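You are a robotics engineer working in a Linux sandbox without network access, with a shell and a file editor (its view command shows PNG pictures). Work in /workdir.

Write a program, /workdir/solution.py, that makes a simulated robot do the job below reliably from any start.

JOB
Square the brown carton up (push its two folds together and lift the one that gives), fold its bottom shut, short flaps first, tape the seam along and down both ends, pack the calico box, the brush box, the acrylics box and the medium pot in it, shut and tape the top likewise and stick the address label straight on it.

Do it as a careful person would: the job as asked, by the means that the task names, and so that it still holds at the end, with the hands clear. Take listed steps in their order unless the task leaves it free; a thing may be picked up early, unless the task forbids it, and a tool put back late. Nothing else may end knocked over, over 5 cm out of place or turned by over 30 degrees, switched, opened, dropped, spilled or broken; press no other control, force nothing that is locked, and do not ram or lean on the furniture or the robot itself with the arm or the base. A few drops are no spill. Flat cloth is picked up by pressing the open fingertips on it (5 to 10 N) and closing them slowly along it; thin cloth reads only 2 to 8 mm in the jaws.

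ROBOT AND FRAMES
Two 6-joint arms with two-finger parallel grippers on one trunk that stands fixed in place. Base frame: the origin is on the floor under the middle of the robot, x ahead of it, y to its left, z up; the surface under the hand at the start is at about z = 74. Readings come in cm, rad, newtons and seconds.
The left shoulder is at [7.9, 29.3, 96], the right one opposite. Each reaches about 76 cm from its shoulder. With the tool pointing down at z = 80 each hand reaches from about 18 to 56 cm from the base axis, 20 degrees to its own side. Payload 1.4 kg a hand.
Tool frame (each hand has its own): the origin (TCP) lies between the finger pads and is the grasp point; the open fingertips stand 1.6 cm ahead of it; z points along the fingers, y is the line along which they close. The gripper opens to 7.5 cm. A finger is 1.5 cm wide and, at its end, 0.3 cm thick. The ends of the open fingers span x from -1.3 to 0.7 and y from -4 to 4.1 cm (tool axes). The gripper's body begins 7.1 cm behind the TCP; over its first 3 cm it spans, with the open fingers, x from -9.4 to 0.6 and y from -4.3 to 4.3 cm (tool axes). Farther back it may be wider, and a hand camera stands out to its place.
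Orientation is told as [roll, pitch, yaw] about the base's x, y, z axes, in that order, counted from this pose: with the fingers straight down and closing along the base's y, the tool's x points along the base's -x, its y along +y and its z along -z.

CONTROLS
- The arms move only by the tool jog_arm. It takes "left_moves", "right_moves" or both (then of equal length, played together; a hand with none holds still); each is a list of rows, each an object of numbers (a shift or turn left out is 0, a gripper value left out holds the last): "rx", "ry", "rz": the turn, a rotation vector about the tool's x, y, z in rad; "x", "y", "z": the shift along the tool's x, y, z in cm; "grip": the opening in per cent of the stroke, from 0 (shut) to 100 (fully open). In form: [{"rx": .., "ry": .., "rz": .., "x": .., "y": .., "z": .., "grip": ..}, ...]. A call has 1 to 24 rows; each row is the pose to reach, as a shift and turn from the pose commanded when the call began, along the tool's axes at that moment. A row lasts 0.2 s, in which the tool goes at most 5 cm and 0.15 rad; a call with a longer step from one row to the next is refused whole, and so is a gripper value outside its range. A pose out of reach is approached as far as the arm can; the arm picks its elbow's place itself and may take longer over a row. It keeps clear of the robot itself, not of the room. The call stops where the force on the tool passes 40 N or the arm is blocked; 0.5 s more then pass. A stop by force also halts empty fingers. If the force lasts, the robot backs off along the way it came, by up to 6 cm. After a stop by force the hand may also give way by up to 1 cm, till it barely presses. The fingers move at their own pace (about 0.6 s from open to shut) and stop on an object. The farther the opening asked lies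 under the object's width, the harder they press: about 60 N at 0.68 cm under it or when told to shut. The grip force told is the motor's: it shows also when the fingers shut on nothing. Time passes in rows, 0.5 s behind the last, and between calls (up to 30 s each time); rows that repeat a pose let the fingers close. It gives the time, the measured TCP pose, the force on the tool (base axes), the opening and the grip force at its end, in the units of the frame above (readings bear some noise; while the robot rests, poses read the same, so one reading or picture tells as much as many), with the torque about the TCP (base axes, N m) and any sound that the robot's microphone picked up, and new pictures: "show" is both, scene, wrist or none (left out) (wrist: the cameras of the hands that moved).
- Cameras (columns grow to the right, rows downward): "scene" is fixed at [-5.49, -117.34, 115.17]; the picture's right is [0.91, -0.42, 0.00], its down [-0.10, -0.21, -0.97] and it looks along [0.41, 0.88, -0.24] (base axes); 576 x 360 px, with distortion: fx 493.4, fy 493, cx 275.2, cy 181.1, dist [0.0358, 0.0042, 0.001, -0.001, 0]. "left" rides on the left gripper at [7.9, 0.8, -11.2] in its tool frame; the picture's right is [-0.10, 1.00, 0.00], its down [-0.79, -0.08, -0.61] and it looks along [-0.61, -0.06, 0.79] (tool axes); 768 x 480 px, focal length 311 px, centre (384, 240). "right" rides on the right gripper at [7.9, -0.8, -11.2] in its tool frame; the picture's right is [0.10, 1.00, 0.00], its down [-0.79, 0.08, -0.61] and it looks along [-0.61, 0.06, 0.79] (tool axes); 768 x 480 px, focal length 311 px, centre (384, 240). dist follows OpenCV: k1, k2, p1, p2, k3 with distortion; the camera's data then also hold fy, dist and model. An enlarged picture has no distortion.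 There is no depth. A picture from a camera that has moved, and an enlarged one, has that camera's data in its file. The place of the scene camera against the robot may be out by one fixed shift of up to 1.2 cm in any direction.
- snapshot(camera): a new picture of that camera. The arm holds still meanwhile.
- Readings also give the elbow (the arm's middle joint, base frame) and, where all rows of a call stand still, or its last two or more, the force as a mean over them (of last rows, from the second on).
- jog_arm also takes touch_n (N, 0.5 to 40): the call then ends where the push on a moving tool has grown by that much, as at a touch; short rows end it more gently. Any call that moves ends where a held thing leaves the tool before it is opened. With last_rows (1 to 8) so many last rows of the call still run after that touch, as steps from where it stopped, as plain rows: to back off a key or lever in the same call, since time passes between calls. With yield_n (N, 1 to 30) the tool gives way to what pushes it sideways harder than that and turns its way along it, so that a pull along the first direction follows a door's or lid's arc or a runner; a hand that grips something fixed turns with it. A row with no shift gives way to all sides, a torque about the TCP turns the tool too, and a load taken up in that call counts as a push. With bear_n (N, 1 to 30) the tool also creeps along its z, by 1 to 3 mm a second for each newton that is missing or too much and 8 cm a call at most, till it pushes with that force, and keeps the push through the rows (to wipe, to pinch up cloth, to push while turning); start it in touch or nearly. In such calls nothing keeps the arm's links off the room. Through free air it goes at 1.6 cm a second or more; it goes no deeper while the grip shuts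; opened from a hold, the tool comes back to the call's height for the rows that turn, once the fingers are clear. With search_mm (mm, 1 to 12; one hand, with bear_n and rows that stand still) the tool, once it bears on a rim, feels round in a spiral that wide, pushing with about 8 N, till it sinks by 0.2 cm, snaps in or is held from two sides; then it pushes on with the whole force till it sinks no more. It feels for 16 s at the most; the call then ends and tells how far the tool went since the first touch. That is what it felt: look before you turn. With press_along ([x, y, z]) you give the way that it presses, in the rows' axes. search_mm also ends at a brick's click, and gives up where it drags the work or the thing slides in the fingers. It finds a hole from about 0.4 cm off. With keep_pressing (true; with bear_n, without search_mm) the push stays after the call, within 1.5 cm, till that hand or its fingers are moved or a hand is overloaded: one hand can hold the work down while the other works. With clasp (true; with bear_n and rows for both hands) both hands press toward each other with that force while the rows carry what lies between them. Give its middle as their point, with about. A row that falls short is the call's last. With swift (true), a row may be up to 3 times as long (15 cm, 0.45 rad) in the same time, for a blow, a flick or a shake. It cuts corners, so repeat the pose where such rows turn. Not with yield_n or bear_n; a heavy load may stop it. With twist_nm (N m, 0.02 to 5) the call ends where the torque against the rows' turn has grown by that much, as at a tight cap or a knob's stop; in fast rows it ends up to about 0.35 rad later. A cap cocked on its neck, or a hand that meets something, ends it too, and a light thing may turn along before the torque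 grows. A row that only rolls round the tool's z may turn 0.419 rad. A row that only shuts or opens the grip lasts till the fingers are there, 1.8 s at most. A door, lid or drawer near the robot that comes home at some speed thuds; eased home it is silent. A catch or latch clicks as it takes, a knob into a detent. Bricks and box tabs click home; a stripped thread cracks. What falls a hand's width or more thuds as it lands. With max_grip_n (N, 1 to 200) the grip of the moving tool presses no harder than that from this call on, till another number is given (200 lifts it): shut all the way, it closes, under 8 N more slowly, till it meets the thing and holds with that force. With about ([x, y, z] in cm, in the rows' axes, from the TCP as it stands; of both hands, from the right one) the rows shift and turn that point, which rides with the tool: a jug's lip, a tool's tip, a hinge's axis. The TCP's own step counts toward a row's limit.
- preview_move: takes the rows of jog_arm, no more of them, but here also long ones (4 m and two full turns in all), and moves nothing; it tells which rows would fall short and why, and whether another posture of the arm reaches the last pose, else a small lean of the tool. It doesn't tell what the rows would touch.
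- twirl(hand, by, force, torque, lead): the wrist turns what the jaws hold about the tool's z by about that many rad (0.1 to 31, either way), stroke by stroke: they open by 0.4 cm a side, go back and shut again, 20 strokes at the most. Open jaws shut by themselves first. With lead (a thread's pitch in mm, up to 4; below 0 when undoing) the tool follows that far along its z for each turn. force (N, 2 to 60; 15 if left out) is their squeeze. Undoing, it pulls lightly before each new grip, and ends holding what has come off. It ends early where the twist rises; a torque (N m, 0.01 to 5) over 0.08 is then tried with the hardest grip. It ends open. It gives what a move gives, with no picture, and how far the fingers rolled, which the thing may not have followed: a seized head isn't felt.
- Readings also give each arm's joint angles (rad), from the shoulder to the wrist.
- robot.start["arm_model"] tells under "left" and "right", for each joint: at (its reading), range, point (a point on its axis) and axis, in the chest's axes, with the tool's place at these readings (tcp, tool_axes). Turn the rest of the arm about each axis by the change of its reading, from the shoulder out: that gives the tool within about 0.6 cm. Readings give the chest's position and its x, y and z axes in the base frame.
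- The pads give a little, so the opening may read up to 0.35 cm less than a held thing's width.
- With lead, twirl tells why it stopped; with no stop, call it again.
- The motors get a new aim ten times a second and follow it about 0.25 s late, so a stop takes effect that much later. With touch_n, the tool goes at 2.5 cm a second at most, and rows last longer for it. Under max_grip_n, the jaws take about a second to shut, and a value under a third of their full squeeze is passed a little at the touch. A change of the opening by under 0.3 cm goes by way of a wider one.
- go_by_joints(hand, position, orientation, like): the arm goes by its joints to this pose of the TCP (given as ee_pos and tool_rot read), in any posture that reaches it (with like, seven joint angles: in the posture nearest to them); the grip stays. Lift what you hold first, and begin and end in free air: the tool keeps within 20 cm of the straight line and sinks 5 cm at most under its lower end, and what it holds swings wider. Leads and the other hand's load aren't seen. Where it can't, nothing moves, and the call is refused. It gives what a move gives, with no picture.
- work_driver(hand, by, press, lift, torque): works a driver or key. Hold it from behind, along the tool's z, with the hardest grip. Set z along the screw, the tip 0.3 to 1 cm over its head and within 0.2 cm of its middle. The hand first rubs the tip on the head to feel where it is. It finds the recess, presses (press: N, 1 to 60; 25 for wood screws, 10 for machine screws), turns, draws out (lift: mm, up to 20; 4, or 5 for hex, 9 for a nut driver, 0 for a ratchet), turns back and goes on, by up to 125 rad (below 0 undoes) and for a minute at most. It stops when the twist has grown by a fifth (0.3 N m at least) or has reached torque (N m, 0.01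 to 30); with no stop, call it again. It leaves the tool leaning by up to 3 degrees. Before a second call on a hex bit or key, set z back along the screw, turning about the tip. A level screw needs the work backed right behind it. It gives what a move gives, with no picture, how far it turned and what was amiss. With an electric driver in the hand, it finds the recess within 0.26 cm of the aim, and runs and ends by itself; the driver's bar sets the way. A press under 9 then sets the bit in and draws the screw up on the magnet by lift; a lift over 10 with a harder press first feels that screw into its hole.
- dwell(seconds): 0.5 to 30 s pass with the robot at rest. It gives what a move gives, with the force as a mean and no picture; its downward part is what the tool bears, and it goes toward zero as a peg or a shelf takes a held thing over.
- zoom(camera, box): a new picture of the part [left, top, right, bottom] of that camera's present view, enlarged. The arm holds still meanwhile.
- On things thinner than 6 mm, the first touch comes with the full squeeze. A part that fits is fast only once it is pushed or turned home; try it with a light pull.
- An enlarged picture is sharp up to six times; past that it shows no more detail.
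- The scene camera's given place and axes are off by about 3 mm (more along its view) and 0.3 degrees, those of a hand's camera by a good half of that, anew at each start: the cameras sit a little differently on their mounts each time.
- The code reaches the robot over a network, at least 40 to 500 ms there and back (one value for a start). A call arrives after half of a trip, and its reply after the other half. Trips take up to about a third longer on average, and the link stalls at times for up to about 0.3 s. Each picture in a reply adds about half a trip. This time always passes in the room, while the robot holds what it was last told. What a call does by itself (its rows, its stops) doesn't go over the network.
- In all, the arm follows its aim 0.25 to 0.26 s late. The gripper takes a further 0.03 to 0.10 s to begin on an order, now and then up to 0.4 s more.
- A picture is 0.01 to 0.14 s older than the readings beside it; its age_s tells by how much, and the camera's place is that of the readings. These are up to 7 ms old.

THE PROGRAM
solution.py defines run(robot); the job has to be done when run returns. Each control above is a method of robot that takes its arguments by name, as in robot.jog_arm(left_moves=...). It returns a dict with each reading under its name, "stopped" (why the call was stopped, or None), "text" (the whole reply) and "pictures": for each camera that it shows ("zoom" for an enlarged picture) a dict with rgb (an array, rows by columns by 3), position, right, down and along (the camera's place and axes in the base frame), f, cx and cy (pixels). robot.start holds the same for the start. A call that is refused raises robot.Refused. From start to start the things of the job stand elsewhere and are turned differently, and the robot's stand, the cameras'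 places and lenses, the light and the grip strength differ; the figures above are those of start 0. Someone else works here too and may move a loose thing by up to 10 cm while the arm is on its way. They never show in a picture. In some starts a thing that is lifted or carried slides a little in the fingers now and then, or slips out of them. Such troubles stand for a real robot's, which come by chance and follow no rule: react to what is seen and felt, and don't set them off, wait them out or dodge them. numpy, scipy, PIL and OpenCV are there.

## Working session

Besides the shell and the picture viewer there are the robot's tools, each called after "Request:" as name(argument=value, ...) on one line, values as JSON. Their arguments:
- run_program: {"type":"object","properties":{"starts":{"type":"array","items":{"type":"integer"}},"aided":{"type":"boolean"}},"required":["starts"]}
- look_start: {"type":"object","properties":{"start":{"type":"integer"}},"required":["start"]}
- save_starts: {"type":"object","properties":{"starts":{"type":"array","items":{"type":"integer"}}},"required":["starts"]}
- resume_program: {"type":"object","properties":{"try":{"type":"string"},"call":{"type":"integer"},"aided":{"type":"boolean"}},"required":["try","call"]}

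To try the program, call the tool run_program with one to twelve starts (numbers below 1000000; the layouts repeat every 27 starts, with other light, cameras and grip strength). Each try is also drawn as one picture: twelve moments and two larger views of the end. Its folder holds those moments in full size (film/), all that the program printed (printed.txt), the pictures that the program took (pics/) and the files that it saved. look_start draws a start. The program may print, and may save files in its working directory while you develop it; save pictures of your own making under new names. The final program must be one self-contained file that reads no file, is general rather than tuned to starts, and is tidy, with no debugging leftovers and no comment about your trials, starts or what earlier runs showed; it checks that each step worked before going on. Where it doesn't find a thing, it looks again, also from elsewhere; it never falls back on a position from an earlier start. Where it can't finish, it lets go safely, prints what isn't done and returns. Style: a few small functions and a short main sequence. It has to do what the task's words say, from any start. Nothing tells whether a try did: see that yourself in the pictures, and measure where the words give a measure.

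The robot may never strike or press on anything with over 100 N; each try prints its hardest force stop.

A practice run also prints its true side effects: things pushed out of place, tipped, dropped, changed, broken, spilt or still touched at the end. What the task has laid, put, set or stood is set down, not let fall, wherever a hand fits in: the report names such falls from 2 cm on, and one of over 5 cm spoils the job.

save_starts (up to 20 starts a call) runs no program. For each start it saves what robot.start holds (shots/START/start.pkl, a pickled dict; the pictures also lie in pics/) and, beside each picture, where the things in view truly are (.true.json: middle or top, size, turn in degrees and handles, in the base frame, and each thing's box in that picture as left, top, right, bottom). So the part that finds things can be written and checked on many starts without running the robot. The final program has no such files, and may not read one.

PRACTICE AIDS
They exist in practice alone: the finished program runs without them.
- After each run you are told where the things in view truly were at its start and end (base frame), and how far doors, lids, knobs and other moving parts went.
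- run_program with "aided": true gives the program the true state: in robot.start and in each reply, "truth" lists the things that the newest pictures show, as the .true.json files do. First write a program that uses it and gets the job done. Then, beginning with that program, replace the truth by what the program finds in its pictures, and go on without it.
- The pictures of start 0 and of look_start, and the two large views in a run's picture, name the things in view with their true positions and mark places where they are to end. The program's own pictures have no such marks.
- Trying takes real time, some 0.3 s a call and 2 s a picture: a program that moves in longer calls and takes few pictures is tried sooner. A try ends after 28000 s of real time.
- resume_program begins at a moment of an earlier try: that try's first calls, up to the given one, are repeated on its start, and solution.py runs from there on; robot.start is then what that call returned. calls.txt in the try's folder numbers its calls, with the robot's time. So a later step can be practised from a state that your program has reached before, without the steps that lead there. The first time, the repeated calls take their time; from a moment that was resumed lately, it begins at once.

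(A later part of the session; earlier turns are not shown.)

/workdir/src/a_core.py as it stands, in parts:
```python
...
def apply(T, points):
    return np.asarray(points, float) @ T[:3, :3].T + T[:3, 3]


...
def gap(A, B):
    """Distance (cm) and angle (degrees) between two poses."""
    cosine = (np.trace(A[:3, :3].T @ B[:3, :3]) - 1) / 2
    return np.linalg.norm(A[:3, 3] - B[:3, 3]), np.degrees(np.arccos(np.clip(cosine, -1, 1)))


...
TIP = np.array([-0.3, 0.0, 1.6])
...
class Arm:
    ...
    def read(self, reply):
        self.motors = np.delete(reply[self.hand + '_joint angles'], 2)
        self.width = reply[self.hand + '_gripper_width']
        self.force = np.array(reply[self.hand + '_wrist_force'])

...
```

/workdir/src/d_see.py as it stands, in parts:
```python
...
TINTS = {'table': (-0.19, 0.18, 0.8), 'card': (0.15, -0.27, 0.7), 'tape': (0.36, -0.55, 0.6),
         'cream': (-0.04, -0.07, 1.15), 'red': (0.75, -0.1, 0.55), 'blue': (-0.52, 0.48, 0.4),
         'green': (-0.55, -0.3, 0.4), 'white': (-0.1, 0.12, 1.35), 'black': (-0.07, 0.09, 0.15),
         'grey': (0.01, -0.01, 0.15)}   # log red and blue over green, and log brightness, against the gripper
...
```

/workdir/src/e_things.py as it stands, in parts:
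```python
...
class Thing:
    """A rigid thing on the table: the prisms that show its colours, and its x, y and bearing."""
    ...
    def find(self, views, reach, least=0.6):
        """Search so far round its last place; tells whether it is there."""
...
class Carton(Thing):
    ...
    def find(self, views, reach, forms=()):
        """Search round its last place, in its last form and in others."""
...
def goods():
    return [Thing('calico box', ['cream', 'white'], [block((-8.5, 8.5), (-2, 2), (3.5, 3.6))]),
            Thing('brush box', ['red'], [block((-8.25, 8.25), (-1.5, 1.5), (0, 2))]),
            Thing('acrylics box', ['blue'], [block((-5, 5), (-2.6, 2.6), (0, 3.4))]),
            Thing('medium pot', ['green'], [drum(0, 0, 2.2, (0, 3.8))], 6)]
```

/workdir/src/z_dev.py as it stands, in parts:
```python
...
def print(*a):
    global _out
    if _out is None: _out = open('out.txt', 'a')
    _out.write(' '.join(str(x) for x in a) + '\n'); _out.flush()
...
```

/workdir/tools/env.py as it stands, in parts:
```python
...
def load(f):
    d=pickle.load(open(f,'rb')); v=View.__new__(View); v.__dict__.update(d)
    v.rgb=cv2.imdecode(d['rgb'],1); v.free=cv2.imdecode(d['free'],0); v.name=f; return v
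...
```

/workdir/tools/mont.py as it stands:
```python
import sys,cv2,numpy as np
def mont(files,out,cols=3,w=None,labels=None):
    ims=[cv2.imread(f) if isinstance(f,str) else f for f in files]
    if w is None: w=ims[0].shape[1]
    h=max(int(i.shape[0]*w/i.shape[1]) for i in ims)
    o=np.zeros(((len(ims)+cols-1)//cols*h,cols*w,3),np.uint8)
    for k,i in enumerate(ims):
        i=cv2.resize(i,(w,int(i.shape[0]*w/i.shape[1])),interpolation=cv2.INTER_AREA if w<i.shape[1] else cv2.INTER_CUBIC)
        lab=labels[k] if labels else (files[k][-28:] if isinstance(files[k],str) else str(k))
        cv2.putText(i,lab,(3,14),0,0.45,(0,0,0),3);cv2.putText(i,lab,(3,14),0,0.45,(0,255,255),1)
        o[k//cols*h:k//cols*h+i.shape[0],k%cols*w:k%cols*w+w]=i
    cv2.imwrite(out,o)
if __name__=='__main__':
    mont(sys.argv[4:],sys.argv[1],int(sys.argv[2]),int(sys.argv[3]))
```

```bash
cd /workdir && cat src/z_dev.py src/c_survey.py; cat go ms dryall; cat tools/sub.py; ls tools; ls runs | tail -30
```

```text
# ================================================================ DEV HARNESS
import pickle, os, traceback, time
np.set_printoptions(precision=1, suppress=True, linewidth=220)
_out = None
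def print(*a):
    global _out
    if _out is None: _out = open('out.txt', 'a')
    _out.write(' '.join(str(x) for x in a) + '\n'); _out.flush()
class Rec:
    def __init__(s, robot, n=0):
        s.__dict__.update(r=robot, n=n, start=robot.start, Refused=robot.Refused, truth={}, t=robot.start.get('time', 0), log=[], fresh=set())
        s.note(robot.start)
    def note(s, r):
        s.fresh = set()
        for t in r.get('truth', []):
            k = t['name'].replace('brown carton ', ''); s.truth[k] = t; s.fresh.add(k)
        s.t = r.get('time', s.t)
    def __getattr__(s, k):
        if k.startswith('__'): raise AttributeError(k)
        def call(**kw):
            s.n += 1
            r = getattr(s.r, k)(**kw); s.note(r)
            s.log.append((s.n, k, {a: b for a, b in r.items() if a not in ('pictures', 'text')}))
            extra = [l for l in r.get('text', '').split('\n') if not l.startswith(('time', 'left_', 'right_', 'chest', 'left joints', 'right joints', 'stops so')) and 'it has an f' not in l and l]
            extra = [re.sub('; the commanded.*|, approached as far as the arm can| .the readings are.*|the arm w(as|ould) ', '', l) for l in extra if not l.startswith('stopped in') or 'left the tool' not in l]
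            if extra and k != 'snapshot': print(f'   [{s.n}] !!', ' / '.join(extra)[:200])
            return r
        return call
G = {}
def _v(a, k=1): return ','.join(f'{x:.{k}f}' for x in a).replace('-0.0', '0').replace('0.', '.') if np.abs(a).max() < 10 else ','.join(f'{x:.{k}f}' for x in a)
def state():
    R = G['rec']; T = R.truth; b = G['S'].get('bench'); o = ''
    f = lambda k: f"{T[k]['now']:.0f}" if k in R.fresh else '?'
    if not T or not b: return o
    tv = true_values(b.carton)
    if tv is not None: o += f"C{_v(apply(inv(b.carton.pose), [*tv[:2], 0])[:2])} y{wrap(tv[2] - b.carton.values[2]):.0f} "
    if 'brown carton' in R.fresh: o += f"t{T['brown carton']['tilt']} "
    o += 'W' + f('left wall' if 'left wall' in R.fresh else 'right wall')
    e = {1: 'bottom', 3: 'top'}.get(b.carton.stance)
    if e: o += ' F ' + ' '.join(f(f'{k} {e} flap') for k in (('right', 'back', 'left', 'front') if e != 'top' else ('right', 'front', 'left', 'back')))
    return o
def say(tag, *hands):
    R = G['rec']; rig = G['rig']; o = f'[{R.n}] {tag}'
    for h in hands:
        a = rig.arms[{'l': 'left', 'r': 'right'}.get(h, h)]; g = a.fk(a.goal)
        b = G['S'].get('bench'); C = b.carton.pose[:3, :3] if b else np.eye(3)
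        o += f" {h[0]} d{_v((apply(a.pose, a.tip) - apply(g, a.tip)) @ C)} F{_v(a.felt() @ C, 0)}"
    st = state(); a, _, b = st.partition('W'); print(o, '|', a.replace(' t90 ', '').replace(' t0 ', ''), 'W' + b if b != G.get('lastW') else ''); G['lastW'] = b
def shot(tag, at=None, r=22, cams=()):
    R = G['rec']
    if at is not None:
        v = G['scene']; u = v.project(at); s = r * v.K[0, 0] / np.linalg.norm(np.array(at) - v.T[:3, 3]); s = min(s, 287)
        x, y = np.clip(u[0], s, 576 - s), np.clip(u[1], s / 1.6, 360 - s / 1.6)
        p = R.zoom(camera='scene', box=[float(b) for b in (x - s, y - s / 1.6, x + s, y + s / 1.6)])['pictures']['zoom']
        keep(tag + '_s', View(p))
    for c in cams: keep(tag + '_' + c[0], G['rig'].look({'l': 'left', 'r': 'right', 's': 'scene'}.get(c, c)))
def keep(tag, view):
    R = G['rec']; os.makedirs('v', exist_ok=True)
    cv2.imwrite(f'v/{R.n:03d}_{tag}.jpg', view.rgb[:, :, ::-1], [1, 95])
    d = dict(view.__dict__); d['arm'] = None; d['hand'] = view.arm.hand if view.arm else None; d['truth'] = {k: R.truth[k] for k in R.fresh}
    d['poses'] = {h: a.pose for h, a in G['rig'].arms.items()}; d['joints'] = {h: a.joints for h, a in G['rig'].arms.items()}; d['widths'] = {h: a.width for h, a in G['rig'].arms.items()}
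    d['rgb'] = cv2.imencode('.png', view.rgb)[1]; d['free'] = cv2.imencode('.png', view.free)[1]
    d = {k: v for k, v in d.items() if not k.startswith('_')}
    pickle.dump(d, open(f'v/{R.n:03d}_{tag}.pkl', 'wb'))
class _P(pickle.Pickler):
    def persistent_id(s, o):
        if o is G['rig']: return 'rig'
        if isinstance(o, type) and globals().get(o.__name__) is o and o.__module__ == Thing.__module__: return o.__name__
class _U(pickle.Unpickler):
    def persistent_load(s, k): return G.get('rig') if k == 'rig' else globals()[k]
def checkpoint(name):
    import io
    R = G['rec']; rig = G['rig']; b = io.BytesIO(); _P(b).dump(G['S'])
    if any(a.load for a in rig.arms.values()) or os.path.exists(f'ck_{name}.pkl'): return
    pickle.dump(dict(n=R.n, arms={h: a.__dict__ for h, a in rig.arms.items()}, S=b.getvalue(), truth=R.truth, start=G['start'], name=name), open(f'ck_{name}.pkl', 'wb'))
    print(f'== checkpoint {name} at call {R.n}, {R.t:.0f} s, real {time.time()-G["t0"]:.0f}')
def true_values(th):
    R = G['rec']; T = R.truth; k = {'stuck label': 'address label', 'tape gun': 'red tape gun', 'carton': 'brown carton'}.get(th.name, th.name)
    if th.name != 'carton':
        if k not in R.fresh: return None
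        return np.r_[T[k]['centre'][:2], th.values[2] + wrap(T[k]['yaw'] + 90 * ('label' in k) - th.values[2], th.symmetry)]
    if 'right wall' not in R.fresh or 'left wall' not in R.fresh:
        if 'brown carton' in R.fresh and th.stance % 2:
            yaw = th.values[2] + wrap(T['brown carton']['yaw'] - th.values[2], 180)
            return np.r_[np.array(T['brown carton']['centre'][:2]) + 7.68 * (2 - th.stance) * toward(yaw + 90, 0)[:2], yaw, 90]
    for a, b in (('left wall', 'right wall'),):
        if a in R.fresh and b in R.fresh:
            p, q = np.array(T[a]['centre']), np.array(T[b]['centre'])
            return np.r_[(p + q)[:2] / 2, heading(q - p), T[a]['now']]
def _hook(cls):
    f = cls.find
    def find(th, views, reach, *a):
        k = dict(flaps=getattr(th, 'stance', 0) % 2)
        if G.get('dry') and len(views) < 8: return True
        t = time.process_time(); ok = f(th, views, reach, *a); tv = true_values(th)
        if len(views) < 8: views[-1].info = th.name, th.values.copy(), getattr(th, 'stance', ''), ok; keep('f' + th.name[:3], views[-1])
        if len(views) < 8 or not ok: print(f"[{G['rec'].n}] find {th.name[:6]} {'' if ok else 'FAILED'} s{G['support']:.2f} {_v(th.values[:4])} {_v(th.values[4:8], 0) if k.get('flaps') else ''}", '' if tv is None else f'err {_v(th.values[:len(tv)] - tv)}', state().split('W')[-1] if k.get('flaps') else '')
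        return ok
    cls.find = find
_hook(Thing); _hook(Carton)
def _accept(th, fits, least=.6, f=Thing.accept): G['support'] = max(s for v, s in fits); return f(th, fits, least)
Thing.accept = _accept
def _survey(rig, f=survey):
    V = f(rig)
    for i, v in enumerate(V): keep(f'sv{i:02d}', v)
    return V
survey = _survey
def _check(arm, f=Arm.check_load):
    if not G.get('dry'): f(arm)
Arm.check_load = _check
class Abort(Exception): pass
def note_mishap():
    import sys
    e = sys.exc_info()[1]; print(f"   at [{G['rec'].n}]", '>'.join(f.name for f in traceback.extract_tb(e.__traceback__)[1:] if f.name not in ('<lambda>', 'require', 'run_joints', 'play')))
    shot('mishap', [45, -15, 80], 40); G['mis'] = G.get('mis', 0) + 1
    if G['mis'] > G.get('patience', 4) or G.get('dry'): raise Abort()
def run(robot):
    import io, glob
    G['t0'] = time.time(); cv2.setNumThreads(1); ck = None
    if RESUME:
        cks = [pickle.load(open(f, 'rb')) for f in glob.glob(RESUME)]
        ck = min(cks, key=lambda c: sum(np.abs(c['arms'][h]['motors'] - np.delete(robot.start[h + '_joint angles'], 2)).sum() for h in HANDS) + abs(c['start']['pictures']['scene']['f'] - robot.start.get('pictures', {}).get('scene', c['start']['pictures']['scene'])['f']))
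    G['rec'] = R = Rec(robot, ck['n'] if ck else 0)
    G['start'] = R.start = ck['start'] if ck else robot.start
    G['rig'] = rig = Rig(R); G['scene'] = View(R.start['pictures']['scene']); G['S'] = {}
    if ck:
        for h, d in ck['arms'].items(): rig.arms[h].__dict__.update(d)
        R.truth = {**ck['truth'], **R.truth}; G['S'] = _U(io.BytesIO(ck['S'])).load(); G['from'] = ck['name']
    try:
        experiment(rig, G['S'])
    except Exception as e:
        print('EXC', repr(e), ' > '.join(f'{f.name}:{f.lineno}' for f in traceback.extract_tb(e.__traceback__)[1:]))
    print(f'end {R.n} calls {R.t:.0f} s real {time.time()-G["t0"]:.0f} cpu {time.process_time():.0f}')
    pickle.dump(R.log, open('log.pkl', 'wb'))


SURVEY = {'left': [[0.21, -0.39, 2.58, 0.19, 1.08, 0.49], [-0.14, -0.49, 2.1, 1.19, 0.86, 0.14],
                   [0.91, -0.3, 1.88, 1.25, 2.25, 0.07], [1.14, -0.61, 2.64, 0.71, 2.29, -0.9],
                   [0.48, 0.34, 1.12, 1.43, 1.8, -1.06]],
          'right': [[0.4, 0.45, 1.16, 1.39, 1.44, 0.19], [0.94, -0.56, 2.48, 0.68, 2.34, 0.11],
                    [-0.09, -1.0, 2.5, 1.01, 1.18, -1.67], [-0.35, -0.1, 2.27, 1.23, 0.59, -1.22],
                    [-0.27, 0.26, 1.86, 1.34, 1.0, -0.25]]}
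OVERVIEW = {'left': [[40, 22, TABLE], [45, 4, TABLE]], 'right': [[50, -24, TABLE], [60, -52, TABLE]]}


def survey(rig):
    """Look at the table from several postures and calibrate the arms on these pictures."""
    views = [View(rig.robot.start['pictures'][hand], rig.arms[hand]) for hand in HANDS]
    postures = [SURVEY[hand] + [rig.arms[hand].vantage(point, 42) for point in OVERVIEW[hand]] for hand in HANDS]
    for left, right in zip(*postures):
        rig.swing(left, right, hold=4)
        views += [rig.look(hand) for hand in HANDS]
    calibrate(views)
    return views
#!/bin/bash
# usage: ./go upto [checkpoint [nodry]]
cd /workdir; echo "def experiment(rig,S): steps(rig,S,'$1')" > exp/go.py; shift; ./mk exp/go.py "$@"
#!/bin/bash
# ./ms run : mishaps of each start of a run
cd /workdir; for d in runs/${1}_start*; do echo "## $d"; grep -E "Mishap|  at \[|EXC|GAVE|^label|^tape|^strip|FAILED|^end|!!" $d/out.txt | grep -v 'heard: [rs]' | sed -E 's/ hand out of reach: row [0-9]+ .row [0-9]+://; s/ and [0-9.]+ rad.//; s/ .hand on something outside.//' | awk '{k=$0; gsub(/[0-9.]/,"",k); if(k==p&&k~/!!/){n++}else{if(n)print "   (+"n")"; n=0; print}; p=k}' | cut -c1-${2:-130}; done
#!/bin/bash
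# ./dryall starts... : dry runs, two at a time, worst value per kind of message
cd /workdir; mkdir -p tmp/d; rm -f tmp/d/*
printf '%s\n' "$@" | xargs -P2 -I{} sh -c 'python3 tools/dry.py {} > tmp/d/{}.txt 2>&1'
python3 - <<'P'
import glob,re,collections
D=collections.defaultdict(dict)
for f in sorted(glob.glob('/workdir/tmp/d/*.txt'),key=lambda f:int(f.split('/')[-1][:-4])):
    s=f.split('/')[-1][:-4]
    for l in open(f):
        l=l.strip()
        if l.startswith(('##','style','end ')): continue
        m=re.match(r'lean (\w+):\d+ (\w+) ([\d.]+)cm (\d+)deg',l)
        if m: k=f'lean {m[1]} {m[2]}'; D[k][s]=min(D[k].get(s,(0,'')),(-int(m[4]),'' if m[3]=='0.0' else m[3]+'cm')); continue
        m=re.match(r'([\w>]+) \d+ (.*)',l)
        if not m or l.startswith('at'): print(s,l); continue
        for p in m[2].split('; '):
            w=p.split()
            if w[0]=='limit': k,v=f'{m[1]} limit {w[1]} {w[2]}',(-float(w[3]),'')
            else: k,v=f"{m[1].replace('>travel>swing','>T').replace('persevere>','')} {w[0]}",(float(w[1]),w[2])
            D[k][s]=min(D[k].get(s,(9,'')),v)
for k,d in D.items():
    o=sorted(d.items(),key=lambda t:t[1]); print(k,f'n={len(d)}:',', '.join(f'{s}: {v[0]} {v[1]}' for s,v in o[:3]))
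P
def sub(p,*pairs):
    p='/workdir/'+p; s=open(p).read()
    for a,b in zip(pairs[::2],pairs[1::2]):
        if isinstance(a,tuple): i=s.index(a[0]); j=s.index(a[1],i) if a[1] else len(s); s=s[:i]+b+s[j:]; continue
        assert s.count(a)==1,(p,a,s.count(a)); s=s.replace(a,b)
    open(p,'w').write(s)
at.py
benches.py
body.py
body2.py
camerr.py
ck.py
clash.py
col.py
col2.py
dry.py
env.py
evalcal.py
fitm.py
gt.py
lay.py
log.py
map.py
mont.py
ov.py
pick_views.py
sfm.py
sub.py
svclear.py
t_brace.py
t_car.py
t_car2.py
t_comp.py
t_crop.py
t_find.py
t_hyp.py
t_lay.py
t_moved.py
t_near.py
t_one.py
t_plan.py
t_reach.py
t_roll.py
t_side.py
t_tape.py
tab.py
tab2.py
top.py
tr.py
103_start16
103_start24
104_start16
105_start16
106_start16
107_start16
108_start10
108_start16
108_start24
108_start25
109_start10
109_start24
109_start25
109_start32
109_start33
109_start42
109_start43
109_start49
110_start10
110_start24
110_start33
110_start43
110_start58
110_start61
110_start63
110_start65
110_start67
110_start68
110_start74
110_start75
```

```bash
cd /workdir && cat src/b_calib.py | sed -n 1,70p; cat exp/common.py; cat tools/env.py tools/t_moved.py tools/t_near.py tools/t_side.py tools/t_roll.py tools/body2.py
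```

```text
# ---------------------------------------------------------------- pictures and calibration

def paint(image, points, value):
    cv2.fillConvexPoly(image, cv2.convexHull(points.round().astype(np.int32)), value)


class View:
    """A picture with the place of its camera."""

    def __init__(self, picture, arm=None):
        self.rgb, self.arm = picture['rgb'], arm
        self.K = np.array([[picture['f'], 0, picture['cx'] - 0.5],
                           [0, picture.get('fy', picture['f']), picture['cy'] - 0.5], [0, 0, 1]])
        self.free = np.full(self.rgb.shape[:2], 255, np.uint8)
        if arm is None:
            self.T = pose(picture['position'], np.array([picture['right'], picture['down'], picture['along']]).T)
            if 'dist' in picture:
                self.rgb = cv2.undistort(self.rgb, self.K, np.array(picture['dist'], float))
        else:
            self.motors, self.grey = arm.joints - arm.offset, arm.grey
            self.T = arm.pose @ arm.camera
            self.mask_gripper(arm)

    def mask_gripper(self, arm):
        half = arm.width / 2
        finger = np.array([[x, half + y, z] for xs, ys, z in (((-1.5, 0.9), (-0.3, 0.7), 2.0),
                                                            ((-9.4, 1.0), (-0.3, 2.2), -6.5))
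                           for x in xs for y in ys])
        body = [[x, y, z] for x in (-9.4, 1.0) for y in (-max(half + 2.2, 4.4), max(half + 2.2, 4.4))
                for z in (-6.6, -12)]
        for part in (finger, finger * [1, -1, 1], body):
            paint(self.free, self.project(apply(arm.pose, part)), 0)

    def project(self, points):
        p = apply(inv(self.T), points) @ self.K.T
        return p[..., :2] / np.maximum(p[..., 2:], 0.5)

    def rays(self, pixels):
        pixels = np.asarray(pixels, float)
        ones = np.ones(pixels.shape[:-1] + (1,))
        return np.concatenate([pixels, ones], -1) @ np.linalg.inv(self.K).T @ self.T[:3, :3].T

    def cast(self, points, z):
        """The x and y at which the lines of sight through points meet a level."""
        rays = points - self.T[:3, 3]
        return self.T[:2, 3] + rays[:, :2] * (z - self.T[2, 3]) / np.minimum(rays[:, 2:], -5)

    def flatten(self, frame, size, scale):
        """The picture as it lies in a frame's xy plane (columns x, rows y), and where it is valid."""
        H = self.K @ (inv(self.T) @ frame)[:3, [0, 1, 3]] / [scale, scale, 1]
        shape = int(size[0] * scale), int(size[1] * scale)
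        flat = cv2.warpPerspective(self.rgb, H, shape, flags=cv2.WARP_INVERSE_MAP | cv2.INTER_LINEAR)
        valid = cv2.warpPerspective(self.free, H, shape, flags=cv2.WARP_INVERSE_MAP | cv2.INTER_NEAREST)
        rows, columns = np.ogrid[:shape[1], :shape[0]]
        valid[H[2, 0] * columns + H[2, 1] * rows + H[2, 2] < 1] = 0
        return flat, valid


def landmarks(view):
    """SIFT features of a picture, found in its view from above."""
    frame, scale = shift(10, -70, TABLE + 1.5), 8.0
    flat, valid = view.flatten(frame, (80, 115), scale)
    keys, codes = cv2.SIFT_create(1200, contrastThreshold=0.015).detectAndCompute(
        flat[:, :, 1], cv2.erode(valid, np.ones((9, 9))))
    keep = [i for i, key in enumerate(keys) if key.size < 13]
    places = apply(frame, np.reshape([(*keys[i].pt, 0) for i in keep], (-1, 3)) / scale)
    return dict(places=places, pixels=view.project(places), codes=codes[keep] if keep else np.zeros((0, 128)),
                angles=np.array([keys[i].angle for i in keep]))
def TR(k): return G['rec'].truth[k]
def flat_frame():
    # origin: on the table under the front wall's middle; x away from the robot, y to the left
    t=TR('front bottom flap'); c=np.array(TR('brown carton')['centre']); p=np.array(TR('back wall')['pivot'])
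    y=unit((c-p)*[1,1,0]); return pose([c[0],c[1],74],np.c_[np.cross(y,[0,0,1]),y,[0,0,1]])
def tipF(arm,F,own=TIP): return apply(inv(F)@arm.pose,own).round(2).tolist()
def cam_at(arm,eye,target):
    best=None
    for a in range(0,360,20):
        z=unit(np.subtract(target,eye)); x=unit(np.cross(z,[np.cos(np.radians(a)),np.sin(np.radians(a)),0]))
        T=pose(eye,np.c_[x,np.cross(z,x),z])@turn('x',-24)@inv(arm.camera); q,room=arm.ik(T)
        low=apply(T,[[0,4,1.6],[0,-4,1.6],[-9.4,5,-7],[-9.4,-5,-7]])
        if low[:,2].min()<82: room-=5
        if best is None or room>best[0]: best=room,T
    print('room',best[0]); return best[1]
def zoomw(tag,arm,at,s=112):
    v=View(G['start']['pictures'][arm.hand],arm); u=v.project(at); u=np.clip(u,[s,s/1.6],[768-s,480-s/1.6])
    p=G['rec'].zoom(camera=arm.hand,box=[float(b) for b in (u[0]-s,u[1]-s/1.6,u[0]+s,u[1]+s/1.6)])['pictures']['zoom']; keep(tag,View(p,arm))
def spit(c,psi): return shift(*c)@turn('z',psi)@turn('y',90)   # z along the axis, x down
def truthK(end='bottom'):
    T=G['rec'].truth; R=G['rec']
    p={k:np.array(T[f'{k} {end} flap']['pivot']) for k in('left','right','front','back')}; stale=[k for k in p if f'{k} {end} flap' not in R.fresh]
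    if stale: print('stale',stale)
    c=(p['left']+p['right'])/2; h=wrap(heading(p['right']-p['left'])+45,180)-45; print('C',c,round(h)); return shift(*c[:2],74)@turn('z',h)
dirn=lambda h,p:(turn('z',h)@turn('y',p))[:3,0]
def onflap(a,r,o): s,c=np.sin(np.radians(a)),np.cos(np.radians(a)); return -r*s+o*c, r*c+o*s
ROLLER=np.array([14.15,-5.05,2.75])
def gunC(x,z,th,y=0): return shift(x,y,z)@turn('y',-th)@pose([0,0,0],np.array([[0,0,-1],[1,0,0],[0,-1,0]]).T)@shift(*-ROLLER)
def gun_truth(): t=TR('red tape gun'); return shift(*t['centre'][:2],74)@turn('z',t['yaw'])
def others():
    R=G['rec']
    for k in R.fresh:
        if 'tape' in k: print('   ',k,{a:b for a,b in R.truth[k].items() if a not in('name','box')})
def roller(C,held):
    R=G['rig'].right; T=inv(C)@R.pose@held; p=apply(T,ROLLER); x=T[:3,0]; z=T[:3,2]
    return f'roller {p} th {np.degrees(np.arctan2(x[0],-x[2])):.0f} axis yaw {np.degrees(np.arcsin(z[0])):.0f} tilt {np.degrees(np.arcsin(z[2])):.0f} felt {R.felt()@C[:3,:3]}'
def inhand(th,h='right'):
    R=G['rec']
    if th.name not in R.fresh: return '?'
    t=R.truth[th.name]; return _v(apply(inv(G['rig'].arms[h].pose),t['centre']))+f" tilt {t['tilt']}"
def rest_of_close(bench):
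    take_gun(bench); run_tape(bench); put_down(bench, bench.rig.right, bench.gun.values); require(taped(bench), 'tape')
def steps(rig,S,upto='end'):
    names=['cal','room','square','bottom','over','pack','top','label','back','end']; F=[None,*JOB.values(),put_gun_back,lambda b:b.travel(**PARK)]
    at=G.get('from')
    if at is None: S['bench']=Bench(rig); checkpoint('cal'); at='cal'
    b=S['bench']
    if 'stand' in b.__dict__: b.site=b.__dict__.pop('stand')
    if at in('fold1','fold3'):
        i=names.index({'fold1':'bottom','fold3':'top'}[at]); todo=[rest_of_close]; F[i]=lambda b,f=F[i]:(todo.pop() if todo else f)(b)
    at={'stand1':'square','fold1':'square','stand3':'pack','fold3':'pack'}.get(at,at)
    for i in range(names.index(at)+1,names.index(upto)+1):
        if not persevere(b,F[i]): return print('GAVE UP',names[i])
        checkpoint(names[i])
import glob,os,pickle,sys,json
os.environ['OPENBLAS_NUM_THREADS']='1'
for f in sorted(glob.glob('/workdir/src/[a-y]_*.py')): exec(compile(open(f).read(),f,'exec'))
np.set_printoptions(precision=2,suppress=True,linewidth=220)
sys.path.insert(0,'/workdir/tools')
from mont import mont
def load(f):
    d=pickle.load(open(f,'rb')); v=View.__new__(View); v.__dict__.update(d)
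    v.rgb=cv2.imdecode(d['rgb'],1); v.free=cv2.imdecode(d['free'],0); v.name=f; return v
def start(s): return pickle.load(open(f'/workdir/shots/{s}/start.pkl','rb'))
def truth0(s):
    T={}
    for c in ['scene','left','right']:
        for t in json.load(open(f'/workdir/shots/{s}/pics/000_{c}.true.json'))['things']: T[t['name'].replace('brown carton ','')]=t
    return T
def draw_box(im,v,T,size,col=(0,255,0),k=1):
    P=np.array([[a,b,c] for a in(-1,1) for b in(-1,1) for c in(-1,1)])*np.array(size)/2; uv=((v.project(apply(T,P))+.5)*k-.5)
    for i in range(8):
        for b in(1,2,4):
            if not i&b: cv2.line(im,tuple((uv[i]*16).astype(int).tolist()),tuple((uv[i|b]*16).astype(int).tolist()),col,1,cv2.LINE_AA,4)
def draw_line(im,v,P,col=(0,255,0),closed=False,k=1):
    cv2.polylines(im,[(((v.project(P)+.5)*k-.5)*16).astype(np.int32)],closed,col,1,cv2.LINE_AA,4)

def survey_views(d):
    V=[load(f) for f in sorted(glob.glob(d+'/v/*_sv*.pkl'))]
    for v in V: v.grey=np.median(V[HANDS.index(v.hand)].rgb[380:450,250:500],axis=(0,1))
    return V,pickle.load(open(d+'/ck_cal.pkl','rb'))['truth']
import pickle,numpy as np,sys,glob
np.set_printoptions(precision=1,suppress=True,linewidth=200)
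for d in sys.argv[1:]:
    try: L=pickle.load(open(d+'/log.pkl','rb'))
    except Exception: continue
    last={}; prev=None
    for n,k,r in L:
        if 'left_ee_pos' not in r: continue
        for t in r.get('truth',[]):
            nm=t['name']
            if nm not in('red tape gun','calico box','brush box','acrylics box','medium pot','brown carton'): continue
            c=np.array(t['centre']); g=np.array(t['handles'][0]) if t.get('handles') else c
            dist=min(np.linalg.norm(np.subtract(r[h+'_ee_pos'],g)) for h in('left','right'))
            held=any(r[h+'_grip_force']>3 and r[h+'_gripper_width']>.5 for h in('left','right'))
            if nm in last:
                n0,c0,d0,h0=last[nm]
                if np.linalg.norm(c-c0)>2 and not held and not h0 and n-n0<4 and (nm!='brown carton' or min(d0,dist)>24): print(d[5:],nm,n0,n,c-c0,round(d0),round(dist))
            last[nm]=n,c,dist,held
exec(open('tools/env.py').read())
for d in sys.argv[1:]:
    try: L=pickle.load(open(d+'/log.pkl','rb'))
    except Exception: continue
    txt=open(d+'/out.txt').read()
    calls={int(m[1]):(m[2],m[3]) for m in re.finditer(r'^\[(\d+)\] (-?[\d.]+,[-\d.,]+) r d(\S+)',txt,re.M)}
    heard={int(m[1]):m[2] for m in re.finditer(r'\[(\d+)\] !! heard: ([a-z, ]*)',txt)}
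    o=[]
    for n,k,r in L:
        T={t['name']:t for t in r.get('truth',[])}
        if n not in calls or 'red tape gun' not in T or 'brown carton' not in T: continue
        a=[float(x) for x in calls[n][0].split(',')]; dd=[float(x) for x in calls[n][1].split(',')]
        if a[2]!=47: continue
        g,c=T['red tape gun'],T['brown carton']; up=c['centre'][2]<82; yaw=-42+wrap(c['yaw']+42,180)
        K=shift(*(np.array(c['centre'][:2])+7.68*(-1 if up else 1)*toward(yaw+90,0)[:2]),83.95+.35 if up else 91.55)@turn('z',yaw)
        h=np.subtract(g['handles'][0],g['centre'])
        def R_(p): return (turn('z',yaw+p[0])@turn('x',90+p[1])@turn('z',p[2]-90))[:3,:3]
        p=least_squares(lambda p:np.r_[(R_(p)@[-9.4,-1.7,0]-h)/.05,(np.degrees(np.arccos(R_(p)[2,2]))-g['tilt'])/.3,p[0]/10],[0,0,a[2]]).x
        x=apply(inv(K),g['centre']+R_(p)@[14.15,-5.05,-.15])
        if a[0]==-13.5 and len(a)==3: o.append(f"\n  {'U' if up else 'B'} top{a[1]}"); continue
        o.append(('P' if len(a)>3 and a[3]>1 else 'T' if a[0]==-12.3 else '')+f"{x[1]:.1f},{x[2]:.1f}({a[1]+dd[2]:.1f})"+''.join(w[0] for w in heard.get(n,'').replace(' ','').split(',') if w))
    if o: print(d[5:],' '.join(o)[:420], [','.join(l.split(',')[-3:]) for l in re.findall(r'^tape (.*)',txt,re.M)])
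exec(open('tools/env.py').read())
import collections
D=collections.defaultdict(list); E=[]
for d in sys.argv[1:]:
    try: L=pickle.load(open(d+'/log.pkl','rb'))
    except Exception: continue
    txt=open(d+'/out.txt').read()
    calls={int(m[1]):(m[2],m[3]) for m in re.finditer(r'^\[(\d+)\] (-?[\d.]+,[-\d.,]+) r d(\S+)',txt,re.M)}
    aside=0; seen=set()
    for n,k,r in L:
        if n not in calls: continue
        T={t['name']:t for t in r.get('truth',[])}
        a=[float(x) for x in calls[n][0].split(',')]+[0,0]; dd=[float(x) for x in calls[n][1].split(',')]
        if a[0]==14.5: aside=0; seen=set(); E.append((d[5:],[]))
        y=aside+dd[1]
        if '109' in d: aside=np.clip(aside-.5*(y+.45),-.8,.8)
        if 'red tape gun' not in T or 'brown carton' not in T: continue
        g,c=T['red tape gun'],T['brown carton']; up=c['centre'][2]<82; yaw=-42+wrap(c['yaw']+42,180)
        K=shift(*(np.array(c['centre'][:2])+7.68*(-1 if up else 1)*toward(yaw+90,0)[:2]),83.95+.35 if up else 91.55)@turn('z',yaw)
        h=np.subtract(g['handles'][0],g['centre'])
        def R_(p): return (turn('z',yaw+p[0])@turn('x',90+p[1])@turn('z',p[2]-90))[:3,:3]
        p=least_squares(lambda p:np.r_[(R_(p)@[-9.4,-1.7,0]-h)/.05,(np.degrees(np.arccos(R_(p)[2,2]))-g['tilt'])/.3,p[0]/10],[0,0,a[2]]).x
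        x=apply(inv(K),g['centre']+R_(p)@[14.15,-5.05,-.15])
        key=(a[2],a[3],a[4],a[1]<-3,a[0]==-12.3)
        if key in seen: continue
        seen.add(key); D[key].append((up,dd[1],x[1]-y,dd[0])); E[-1][1].append(x[1]-y)
for k,v in D.items():
    v=np.array(v); print(k[:3],'low'*k[3]+'T'*k[4],' | '.join(f"n{(v[:,0]==u).sum()} dx {np.median(v[v[:,0]==u,3]):.1f} dy {np.median(v[v[:,0]==u,1]):.1f}±{np.std(v[v[:,0]==u,1]):.1f} err {np.median(v[v[:,0]==u,2]):.1f}" for u in (0,1) if (v[:,0]==u).any()))
print(' '.join(f"{d[1:3]}.{d[9:]}:{np.median(e[:5]):.1f}/{np.median(e[5:]):.1f}" for d,e in E if len(e)>6))
exec(open('tools/env.py').read())
for d in sys.argv[1:]:
    L=pickle.load(open(d+'/log.pkl','rb')); txt=open(d+'/out.txt').read()
    calls={int(m[1]):m[2] for m in re.finditer(r'^\[(\d+)\] (-?[\d.]+,[-\d.,]+) r',txt,re.M)}
    heard={int(m[1]):m[2] for m in re.finditer(r'\[(\d+)\] !! heard: ([a-z, ]*)',txt)}
    o=[]
    for n,k,r in L:
        T={t['name']:t for t in r.get('truth',[])}
        if n not in calls or 'red tape gun' not in T or 'brown carton' not in T: continue
        a=[float(x) for x in calls[n].split(',')]
        if len(a)<5 or abs(a[3])+abs(a[4])<1: continue
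        g,c=T['red tape gun'],T['brown carton']; up=c['centre'][2]<82; yaw=-42+wrap(c['yaw']+42,180)
        K=shift(*(np.array(c['centre'][:2])+7.68*(-1 if up else 1)*toward(yaw+90,0)[:2]),83.95+.35 if up else 91.55)@turn('z',yaw)
        h=np.subtract(g['handles'][0],g['centre'])
        def R_(p): return (turn('z',yaw+p[0])@turn('x',90+p[1])@turn('z',p[2]-90))[:3,:3]
        p=least_squares(lambda p:np.r_[(R_(p)@[-9.4,-1.7,0]-h)/.05,(np.degrees(np.arccos(R_(p)[2,2]))-g['tilt'])/.3,p[0]/10],[0,0,a[2]]).x
        x=apply(inv(K),g['centre']+R_(p)@[14.15,-5.05,-.15])
        o.append(('\n  ' if a[:2]==[12.7,-5] else '')+f"{x[0]:.0f}:{x[1]:.1f}/{p[1]:.0f}"+(f"/{p[0]:.0f}" if a[2]>20 else '')+''.join(w[0] for w in heard.get(n,'').replace(' ','').split(',') if w))
    print(d[5:],' '.join(o))
exec(open('tools/benches.py').read())
b=bench_for(63)
for a in b.rig.arms.values(): a.drift=np.zeros(3); a.offset=np.zeros(6)
def rooms(a,q):
    T,P,A=a.chain(q); f=lambda p:min(np.hypot(p[:,0],p[:,1]).min()-7,np.hypot(np.maximum(p[:,0]-11,0),np.maximum(p[:,2]-90,0)).min())
    return f(apply(T,hull(7.5))),f(np.r_[np.linspace(P[2],P[3],5),P[4:5]])
bad=[];good=[]
for d in sorted(glob.glob('runs/1[01]*_start*')+glob.glob('runs/09*_start*')):
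    try: txt=open(d+'/out.txt').read(); L={n:r for n,k,r in pickle.load(open(d+'/log.pkl','rb')) if k=='jog_arm'}
    except Exception: continue
    ref={(int(m[1]),m[2]) for m in re.finditer(r"\[(\d+)\] !! (left|right) hand out of reach[^/\n]*robot's body; short by ([\d.]+)",txt)}
    for n,r in L.items():
        for h,a in b.rig.arms.items():
            q=np.delete(r[h+'_joint angles'],2)
            if q[0]<.8: continue
            (bad if (n,h) in ref else good).append((*rooms(a,q),d[5:].replace('_start','.')+h[0]+str(n)))
S=set()
for x in bad:
    k=(round(x[0]*2),round(x[1]*2),x[2][:6])
    if k not in S and (x[0]<7 or x[1]<11): print(f'bad {x[0]:.1f} {x[1]:.1f} {x[2]}',end='; ')
    S.add(k)
for i in (0,1):
    print(); S=set()
    for x in sorted(good,key=lambda x:x[i]):
        if x[2][:6] not in S and len(S)<12: print(f'{x[0]:.1f} {x[1]:.1f} {x[2]}',end='; '); S.add(x[2][:6])
```

```bash
cd /workdir && cat > tools/t_stay.py <<'E'
exec(open('tools/env.py').read())
# close views (at -4) of goods: replay stays with variants
fs=sorted(glob.glob('runs/110_start*/v/*_fcal.pkl'))
base=dict(TINTS)
for f in fs:
    v=load(f)
    if 'calico box' not in v.truth: continue
    t=v.truth['calico box']; tip=apply(v.poses[v.hand],TIP); d=np.linalg.norm(tip-t['centre'])
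    if tip[2]>81.5 or v.widths[v.hand]>7: continue
    o=f"{f[5:].replace('_start','.').replace('/v/','/')[:-9]} {v.hand[0]} z{tip[2]:.1f} "
    for name,tints,cols in (('now',{},['cream','white']),('shade',{'shade':(0.04,-0.15,0.5)},['cream','white','shade']),('card',{},['cream','white','card'])):
        TINTS.clear(); TINTS.update(base); TINTS.update(tints)
        th=goods()[0]; th.colours=cols; th.values=np.r_[t['centre'][:2],t['yaw']]+[.4,-.3,1]
        tw=copy.copy(th); S=[]
        acc=Thing.accept
        def a2(s,fits,least=.6): S.extend(x[1] for x in fits); return acc(s,fits,least)
        Thing.accept=a2; ok=tw.find([v],5,.36); Thing.accept=acc
        g=gap(th.pose,tw.pose); o+=f"| {name} s{S[0]:.2f},{S[1]:.2f} d{g[0]:.1f},{g[1]:.0f} "
    print(o)
E
python3 tools/t_stay.py
```

```text
110.10/029 l z78.5 | now s0.92,0.92 d0.3,1 | shade s0.92,0.92 d0.3,1 | card s0.92,0.92 d0.3,1 
110.10/300 l z78.7 | now s0.87,0.85 d0.6,1 | shade s0.94,0.94 d0.6,1 | card s0.94,0.94 d0.6,1 
110.10/314 r z79.4 | now s0.86,0.87 d0.7,0 | shade s0.91,0.91 d0.7,0 | card s0.91,0.91 d0.7,0 
110.24/030 l z79.1 | now s0.81,0.81 d1.0,2 | shade s0.89,0.89 d1.2,2 | card s0.89,0.89 d1.1,2 
110.24/046 l z79.0 | now s0.88,0.88 d0.3,2 | shade s0.94,0.94 d0.5,2 | card s0.93,0.93 d0.4,2 
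110.24/365 r z78.5 | now s0.63,0.87 d3.5,0 | shade s0.88,0.77 d1.5,0 | card s0.91,0.91 d1.5,1 
110.24/391 r z77.9 | now s0.75,0.90 d3.4,0 | shade s0.91,0.91 d1.6,0 | card s0.91,0.92 d1.5,0 
110.24/416 r z78.8 | now s0.74,0.92 d3.3,2 | shade s0.95,0.95 d1.3,2 | card s0.95,0.95 d1.3,2 
110.33/029 l z78.7 | now s0.59,0.29 d0.5,2 | shade s0.93,0.93 d0.9,3 | card s0.94,0.94 d0.9,3 
110.33/280 l z78.3 | now s0.92,0.90 d1.1,1 | shade s0.94,0.92 d0.7,1 | card s0.94,0.92 d0.5,1 
110.33/295 r z78.5 | now s0.85,0.85 d0.7,2 | shade s0.95,0.95 d0.7,2 | card s0.95,0.95 d0.7,2 
110.43/243 r z78.7 | now s0.81,0.81 d0.9,1 | shade s0.94,0.94 d0.9,1 | card s0.94,0.94 d0.9,1 
110.58/029 r z78.7 | now s0.91,0.91 d1.1,2 | shade s0.93,0.93 d1.1,2 | card s0.93,0.93 d1.1,2 
110.61/030 l z78.3 | now s0.55,0.57 d5.7,1 | shade s0.93,0.93 d0.4,1 | card s0.93,0.93 d0.4,1 
110.61/048 l z78.5 | now s0.50,0.60 d5.2,2 | shade s0.95,0.95 d0.3,2 | card s0.95,0.95 d0.3,2 
110.61/066 l z79.1 | now s0.41,0.61 d5.5,1 | shade s0.95,0.95 d0.5,1 | card s0.95,0.95 d0.5,1 
110.61/084 l z79.1 | now s0.40,0.59 d5.5,1 | shade s0.93,0.95 d0.5,1 | card s0.95,0.95 d0.4,1 
110.61/102 l z79.2 | now s0.38,0.61 d5.7,3 | shade s0.95,0.95 d0.4,3 | card s0.95,0.95 d0.4,3 
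110.63/041 r z78.5 | now s0.80,0.80 d0.6,0 | shade s0.95,0.95 d0.6,0 | card s0.95,0.93 d0.6,0 
110.63/357 l z78.9 | now s0.92,0.92 d0.6,3 | shade s0.95,0.95 d0.6,3 | card s0.95,0.95 d0.6,3 
110.63/373 r z78.6 | now s0.75,0.68 d1.9,1 | shade s0.93,0.85 d1.7,1 | card s0.93,0.84 d1.9,1 
110.65/029 l z78.6 | now s0.40,0.56 d4.8,2 | shade s0.77,0.95 d1.2,2 | card s0.77,0.95 d1.2,2 
110.65/045 l z79.0 | now s0.60,0.59 d0.7,0 | shade s0.95,0.93 d0.8,0 | card s0.95,0.94 d0.8,0 
110.65/062 l z79.2 | now s0.53,0.60 d1.3,2 | shade s0.78,0.94 d1.3,2 | card s0.78,0.94 d1.3,2 
110.65/078 l z78.7 | now s0.53,0.60 d4.9,0 | shade s0.93,0.93 d1.1,0 | card s0.93,0.94 d1.2,0 
110.65/095 l z78.7 | now s0.72,0.73 d1.1,2 | shade s0.95,0.95 d1.2,2 | card s0.95,0.95 d1.2,2 
110.67/030 l z79.1 | now s0.74,0.74 d0.4,1 | shade s0.95,0.95 d0.4,1 | card s0.95,0.95 d0.4,1 
110.67/298 l z78.7 | now s0.82,0.82 d0.6,1 | shade s0.95,0.95 d0.6,1 | card s0.95,0.95 d0.6,1 
110.67/311 r z78.9 | now s0.95,0.94 d0.8,1 | shade s0.95,0.95 d0.8,1 | card s0.95,0.95 d0.8,1 
110.68/029 l z78.8 | now s0.91,0.61 d0.6,2 | shade s0.91,0.75 d0.6,2 | card s0.91,0.61 d0.6,2 
110.68/243 r z78.1 | now s0.61,0.86 d6.3,2 | shade s0.85,0.84 d1.1,2 | card s0.91,0.87 d1.0,2 
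110.68/288 r z79.1 | now s0.55,0.88 d6.2,1 | shade s0.88,0.85 d1.4,1 | card s0.90,0.87 d1.4,1 
110.68/319 r z78.6 | now s0.65,0.84 d5.8,2 | shade s0.89,0.86 d0.7,2 | card s0.95,0.88 d1.4,2 
110.68/350 r z78.2 | now s0.61,0.89 d6.2,2 | shade s0.84,0.84 d1.3,2 | card s0.93,0.93 d1.2,2 
110.68/384 r z79.0 | now s0.55,0.86 d6.2,1 | shade s0.88,0.83 d1.4,1 | card s0.90,0.89 d1.4,1 
110.74/030 l z79.1 | now s0.49,0.67 d4.6,2 | shade s0.95,0.92 d1.5,2 | card s0.95,0.82 d1.4,2 
110.74/299 l z78.7 | now s0.83,0.89 d3.4,1 | shade s0.94,0.94 d0.8,1 | card s0.94,0.94 d0.8,1 
110.74/324 l z78.9 | now s0.91,0.88 d0.9,2 | shade s0.94,0.95 d0.9,2 | card s0.95,0.95 d0.9,2 
110.74/336 r z78.9 | now s0.93,0.92 d0.6,1 | shade s0.93,0.93 d0.6,1 | card s0.93,0.93 d0.6,1 
110.75/029 r z78.7 | now s0.77,0.76 d0.5,2 | shade s0.93,0.93 d0.8,3 | card s0.94,0.94 d0.7,3 
```

```bash
cd /workdir && sed -i 's/if tip\[2\]>81.5 or v.widths\[v.hand\]>7: continue/if not 81.5<tip[2]<86 or d>12: continue/; s/(.shade.,{.shade.:(0.04,-0.15,0.5)},\[.cream.,.white.,.shade.\]),//' tools/t_stay.py && python3 tools/t_stay.py | awk '{print $1,$6,$7,$10,$11}' | paste - - | cut -c1-150
```

```text
110.10/025 s0.94,0.94 d0.6,2 s0.94,0.94 d0.6,2	110.10/296 s0.94,0.94 d0.5,2 s0.94,0.94 d0.5,2
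110.10/310 s0.91,0.92 d0.3,1 s0.92,0.92 d0.4,1	110.24/026 s0.95,0.95 d0.6,2 s0.95,0.95 d0.6,2
110.24/042 s0.93,0.72 d0.8,2 s0.90,0.90 d0.8,2	110.24/361 s0.95,0.95 d1.3,1 s0.95,0.95 d1.3,1
110.24/387 s0.95,0.95 d1.2,1 s0.95,0.95 d1.2,1	110.24/413 s0.95,0.95 d1.2,0 s0.95,0.95 d1.2,0
110.33/025 s0.70,0.70 d0.5,2 s0.94,0.94 d0.8,3	110.33/276 s0.95,0.95 d0.5,1 s0.95,0.95 d0.5,1
110.33/291 s0.95,0.95 d0.6,2 s0.95,0.95 d0.6,2	110.43/239 s0.94,0.94 d0.7,1 s0.94,0.94 d0.7,1
110.58/026 s0.95,0.95 d1.2,1 s0.95,0.95 d1.2,1	110.61/026 s0.74,0.75 d0.6,2 s0.95,0.95 d0.6,2
110.61/044 s0.52,0.62 d0.4,2 s0.94,0.95 d0.4,2	110.61/062 s0.75,0.75 d0.6,3 s0.95,0.95 d0.6,2
110.61/080 s0.66,0.65 d0.6,2 s0.95,0.95 d0.6,2	110.61/098 s0.85,0.84 d0.5,2 s0.95,0.95 d0.5,2
110.63/025 s0.18,0.44 d5.8,11 s0.19,0.71 d5.4,3	110.63/037 s0.92,0.92 d0.8,1 s0.91,0.93 d1.4,1
110.63/354 s0.94,0.95 d0.6,2 s0.93,0.94 d0.6,2	110.63/369 s0.95,0.95 d1.1,1 s0.95,0.95 d1.1,1
110.65/025 s0.87,0.87 d0.9,1 s0.95,0.95 d0.9,1	110.65/042 s0.72,0.90 d1.1,2 s0.95,0.95 d1.1,2
110.65/058 s0.90,0.89 d1.0,2 s0.95,0.95 d1.0,2	110.65/075 s0.87,0.86 d1.0,2 s0.95,0.95 d1.0,2
110.65/091 s0.93,0.94 d1.2,1 s0.95,0.95 d1.2,1	110.67/026 s0.95,0.95 d0.4,2 s0.95,0.95 d0.4,2
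110.67/294 s0.95,0.95 d0.6,2 s0.95,0.95 d0.6,2	110.67/309 s0.95,0.95 d0.8,1 s0.95,0.95 d0.8,1
110.68/025 s0.93,0.93 d0.7,1 s0.93,0.93 d0.7,1	110.68/232 s0.92,0.79 d1.3,2 s0.95,0.95 d1.3,2
110.68/273 s0.91,0.87 d1.0,2 s0.87,0.86 d1.1,2	110.68/310 s0.89,0.84 d1.3,1 s0.89,0.86 d1.3,1
110.68/341 s0.88,0.78 d0.6,2 s0.95,0.95 d1.3,2	110.68/375 s0.94,0.94 d1.1,2 s0.95,0.95 d1.1,2
110.74/026 s0.79,0.78 d1.2,1 s0.95,0.95 d1.2,1	110.74/295 s0.94,0.94 d1.1,2 s0.94,0.94 d1.1,2
110.74/320 s0.94,0.94 d1.1,2 s0.94,0.94 d1.1,2	110.74/334 s0.93,0.93 d0.6,2 s0.93,0.93 d0.7,2
110.75/025 s0.95,0.95 d0.6,1 s0.95,0.95 d0.7,1	
```

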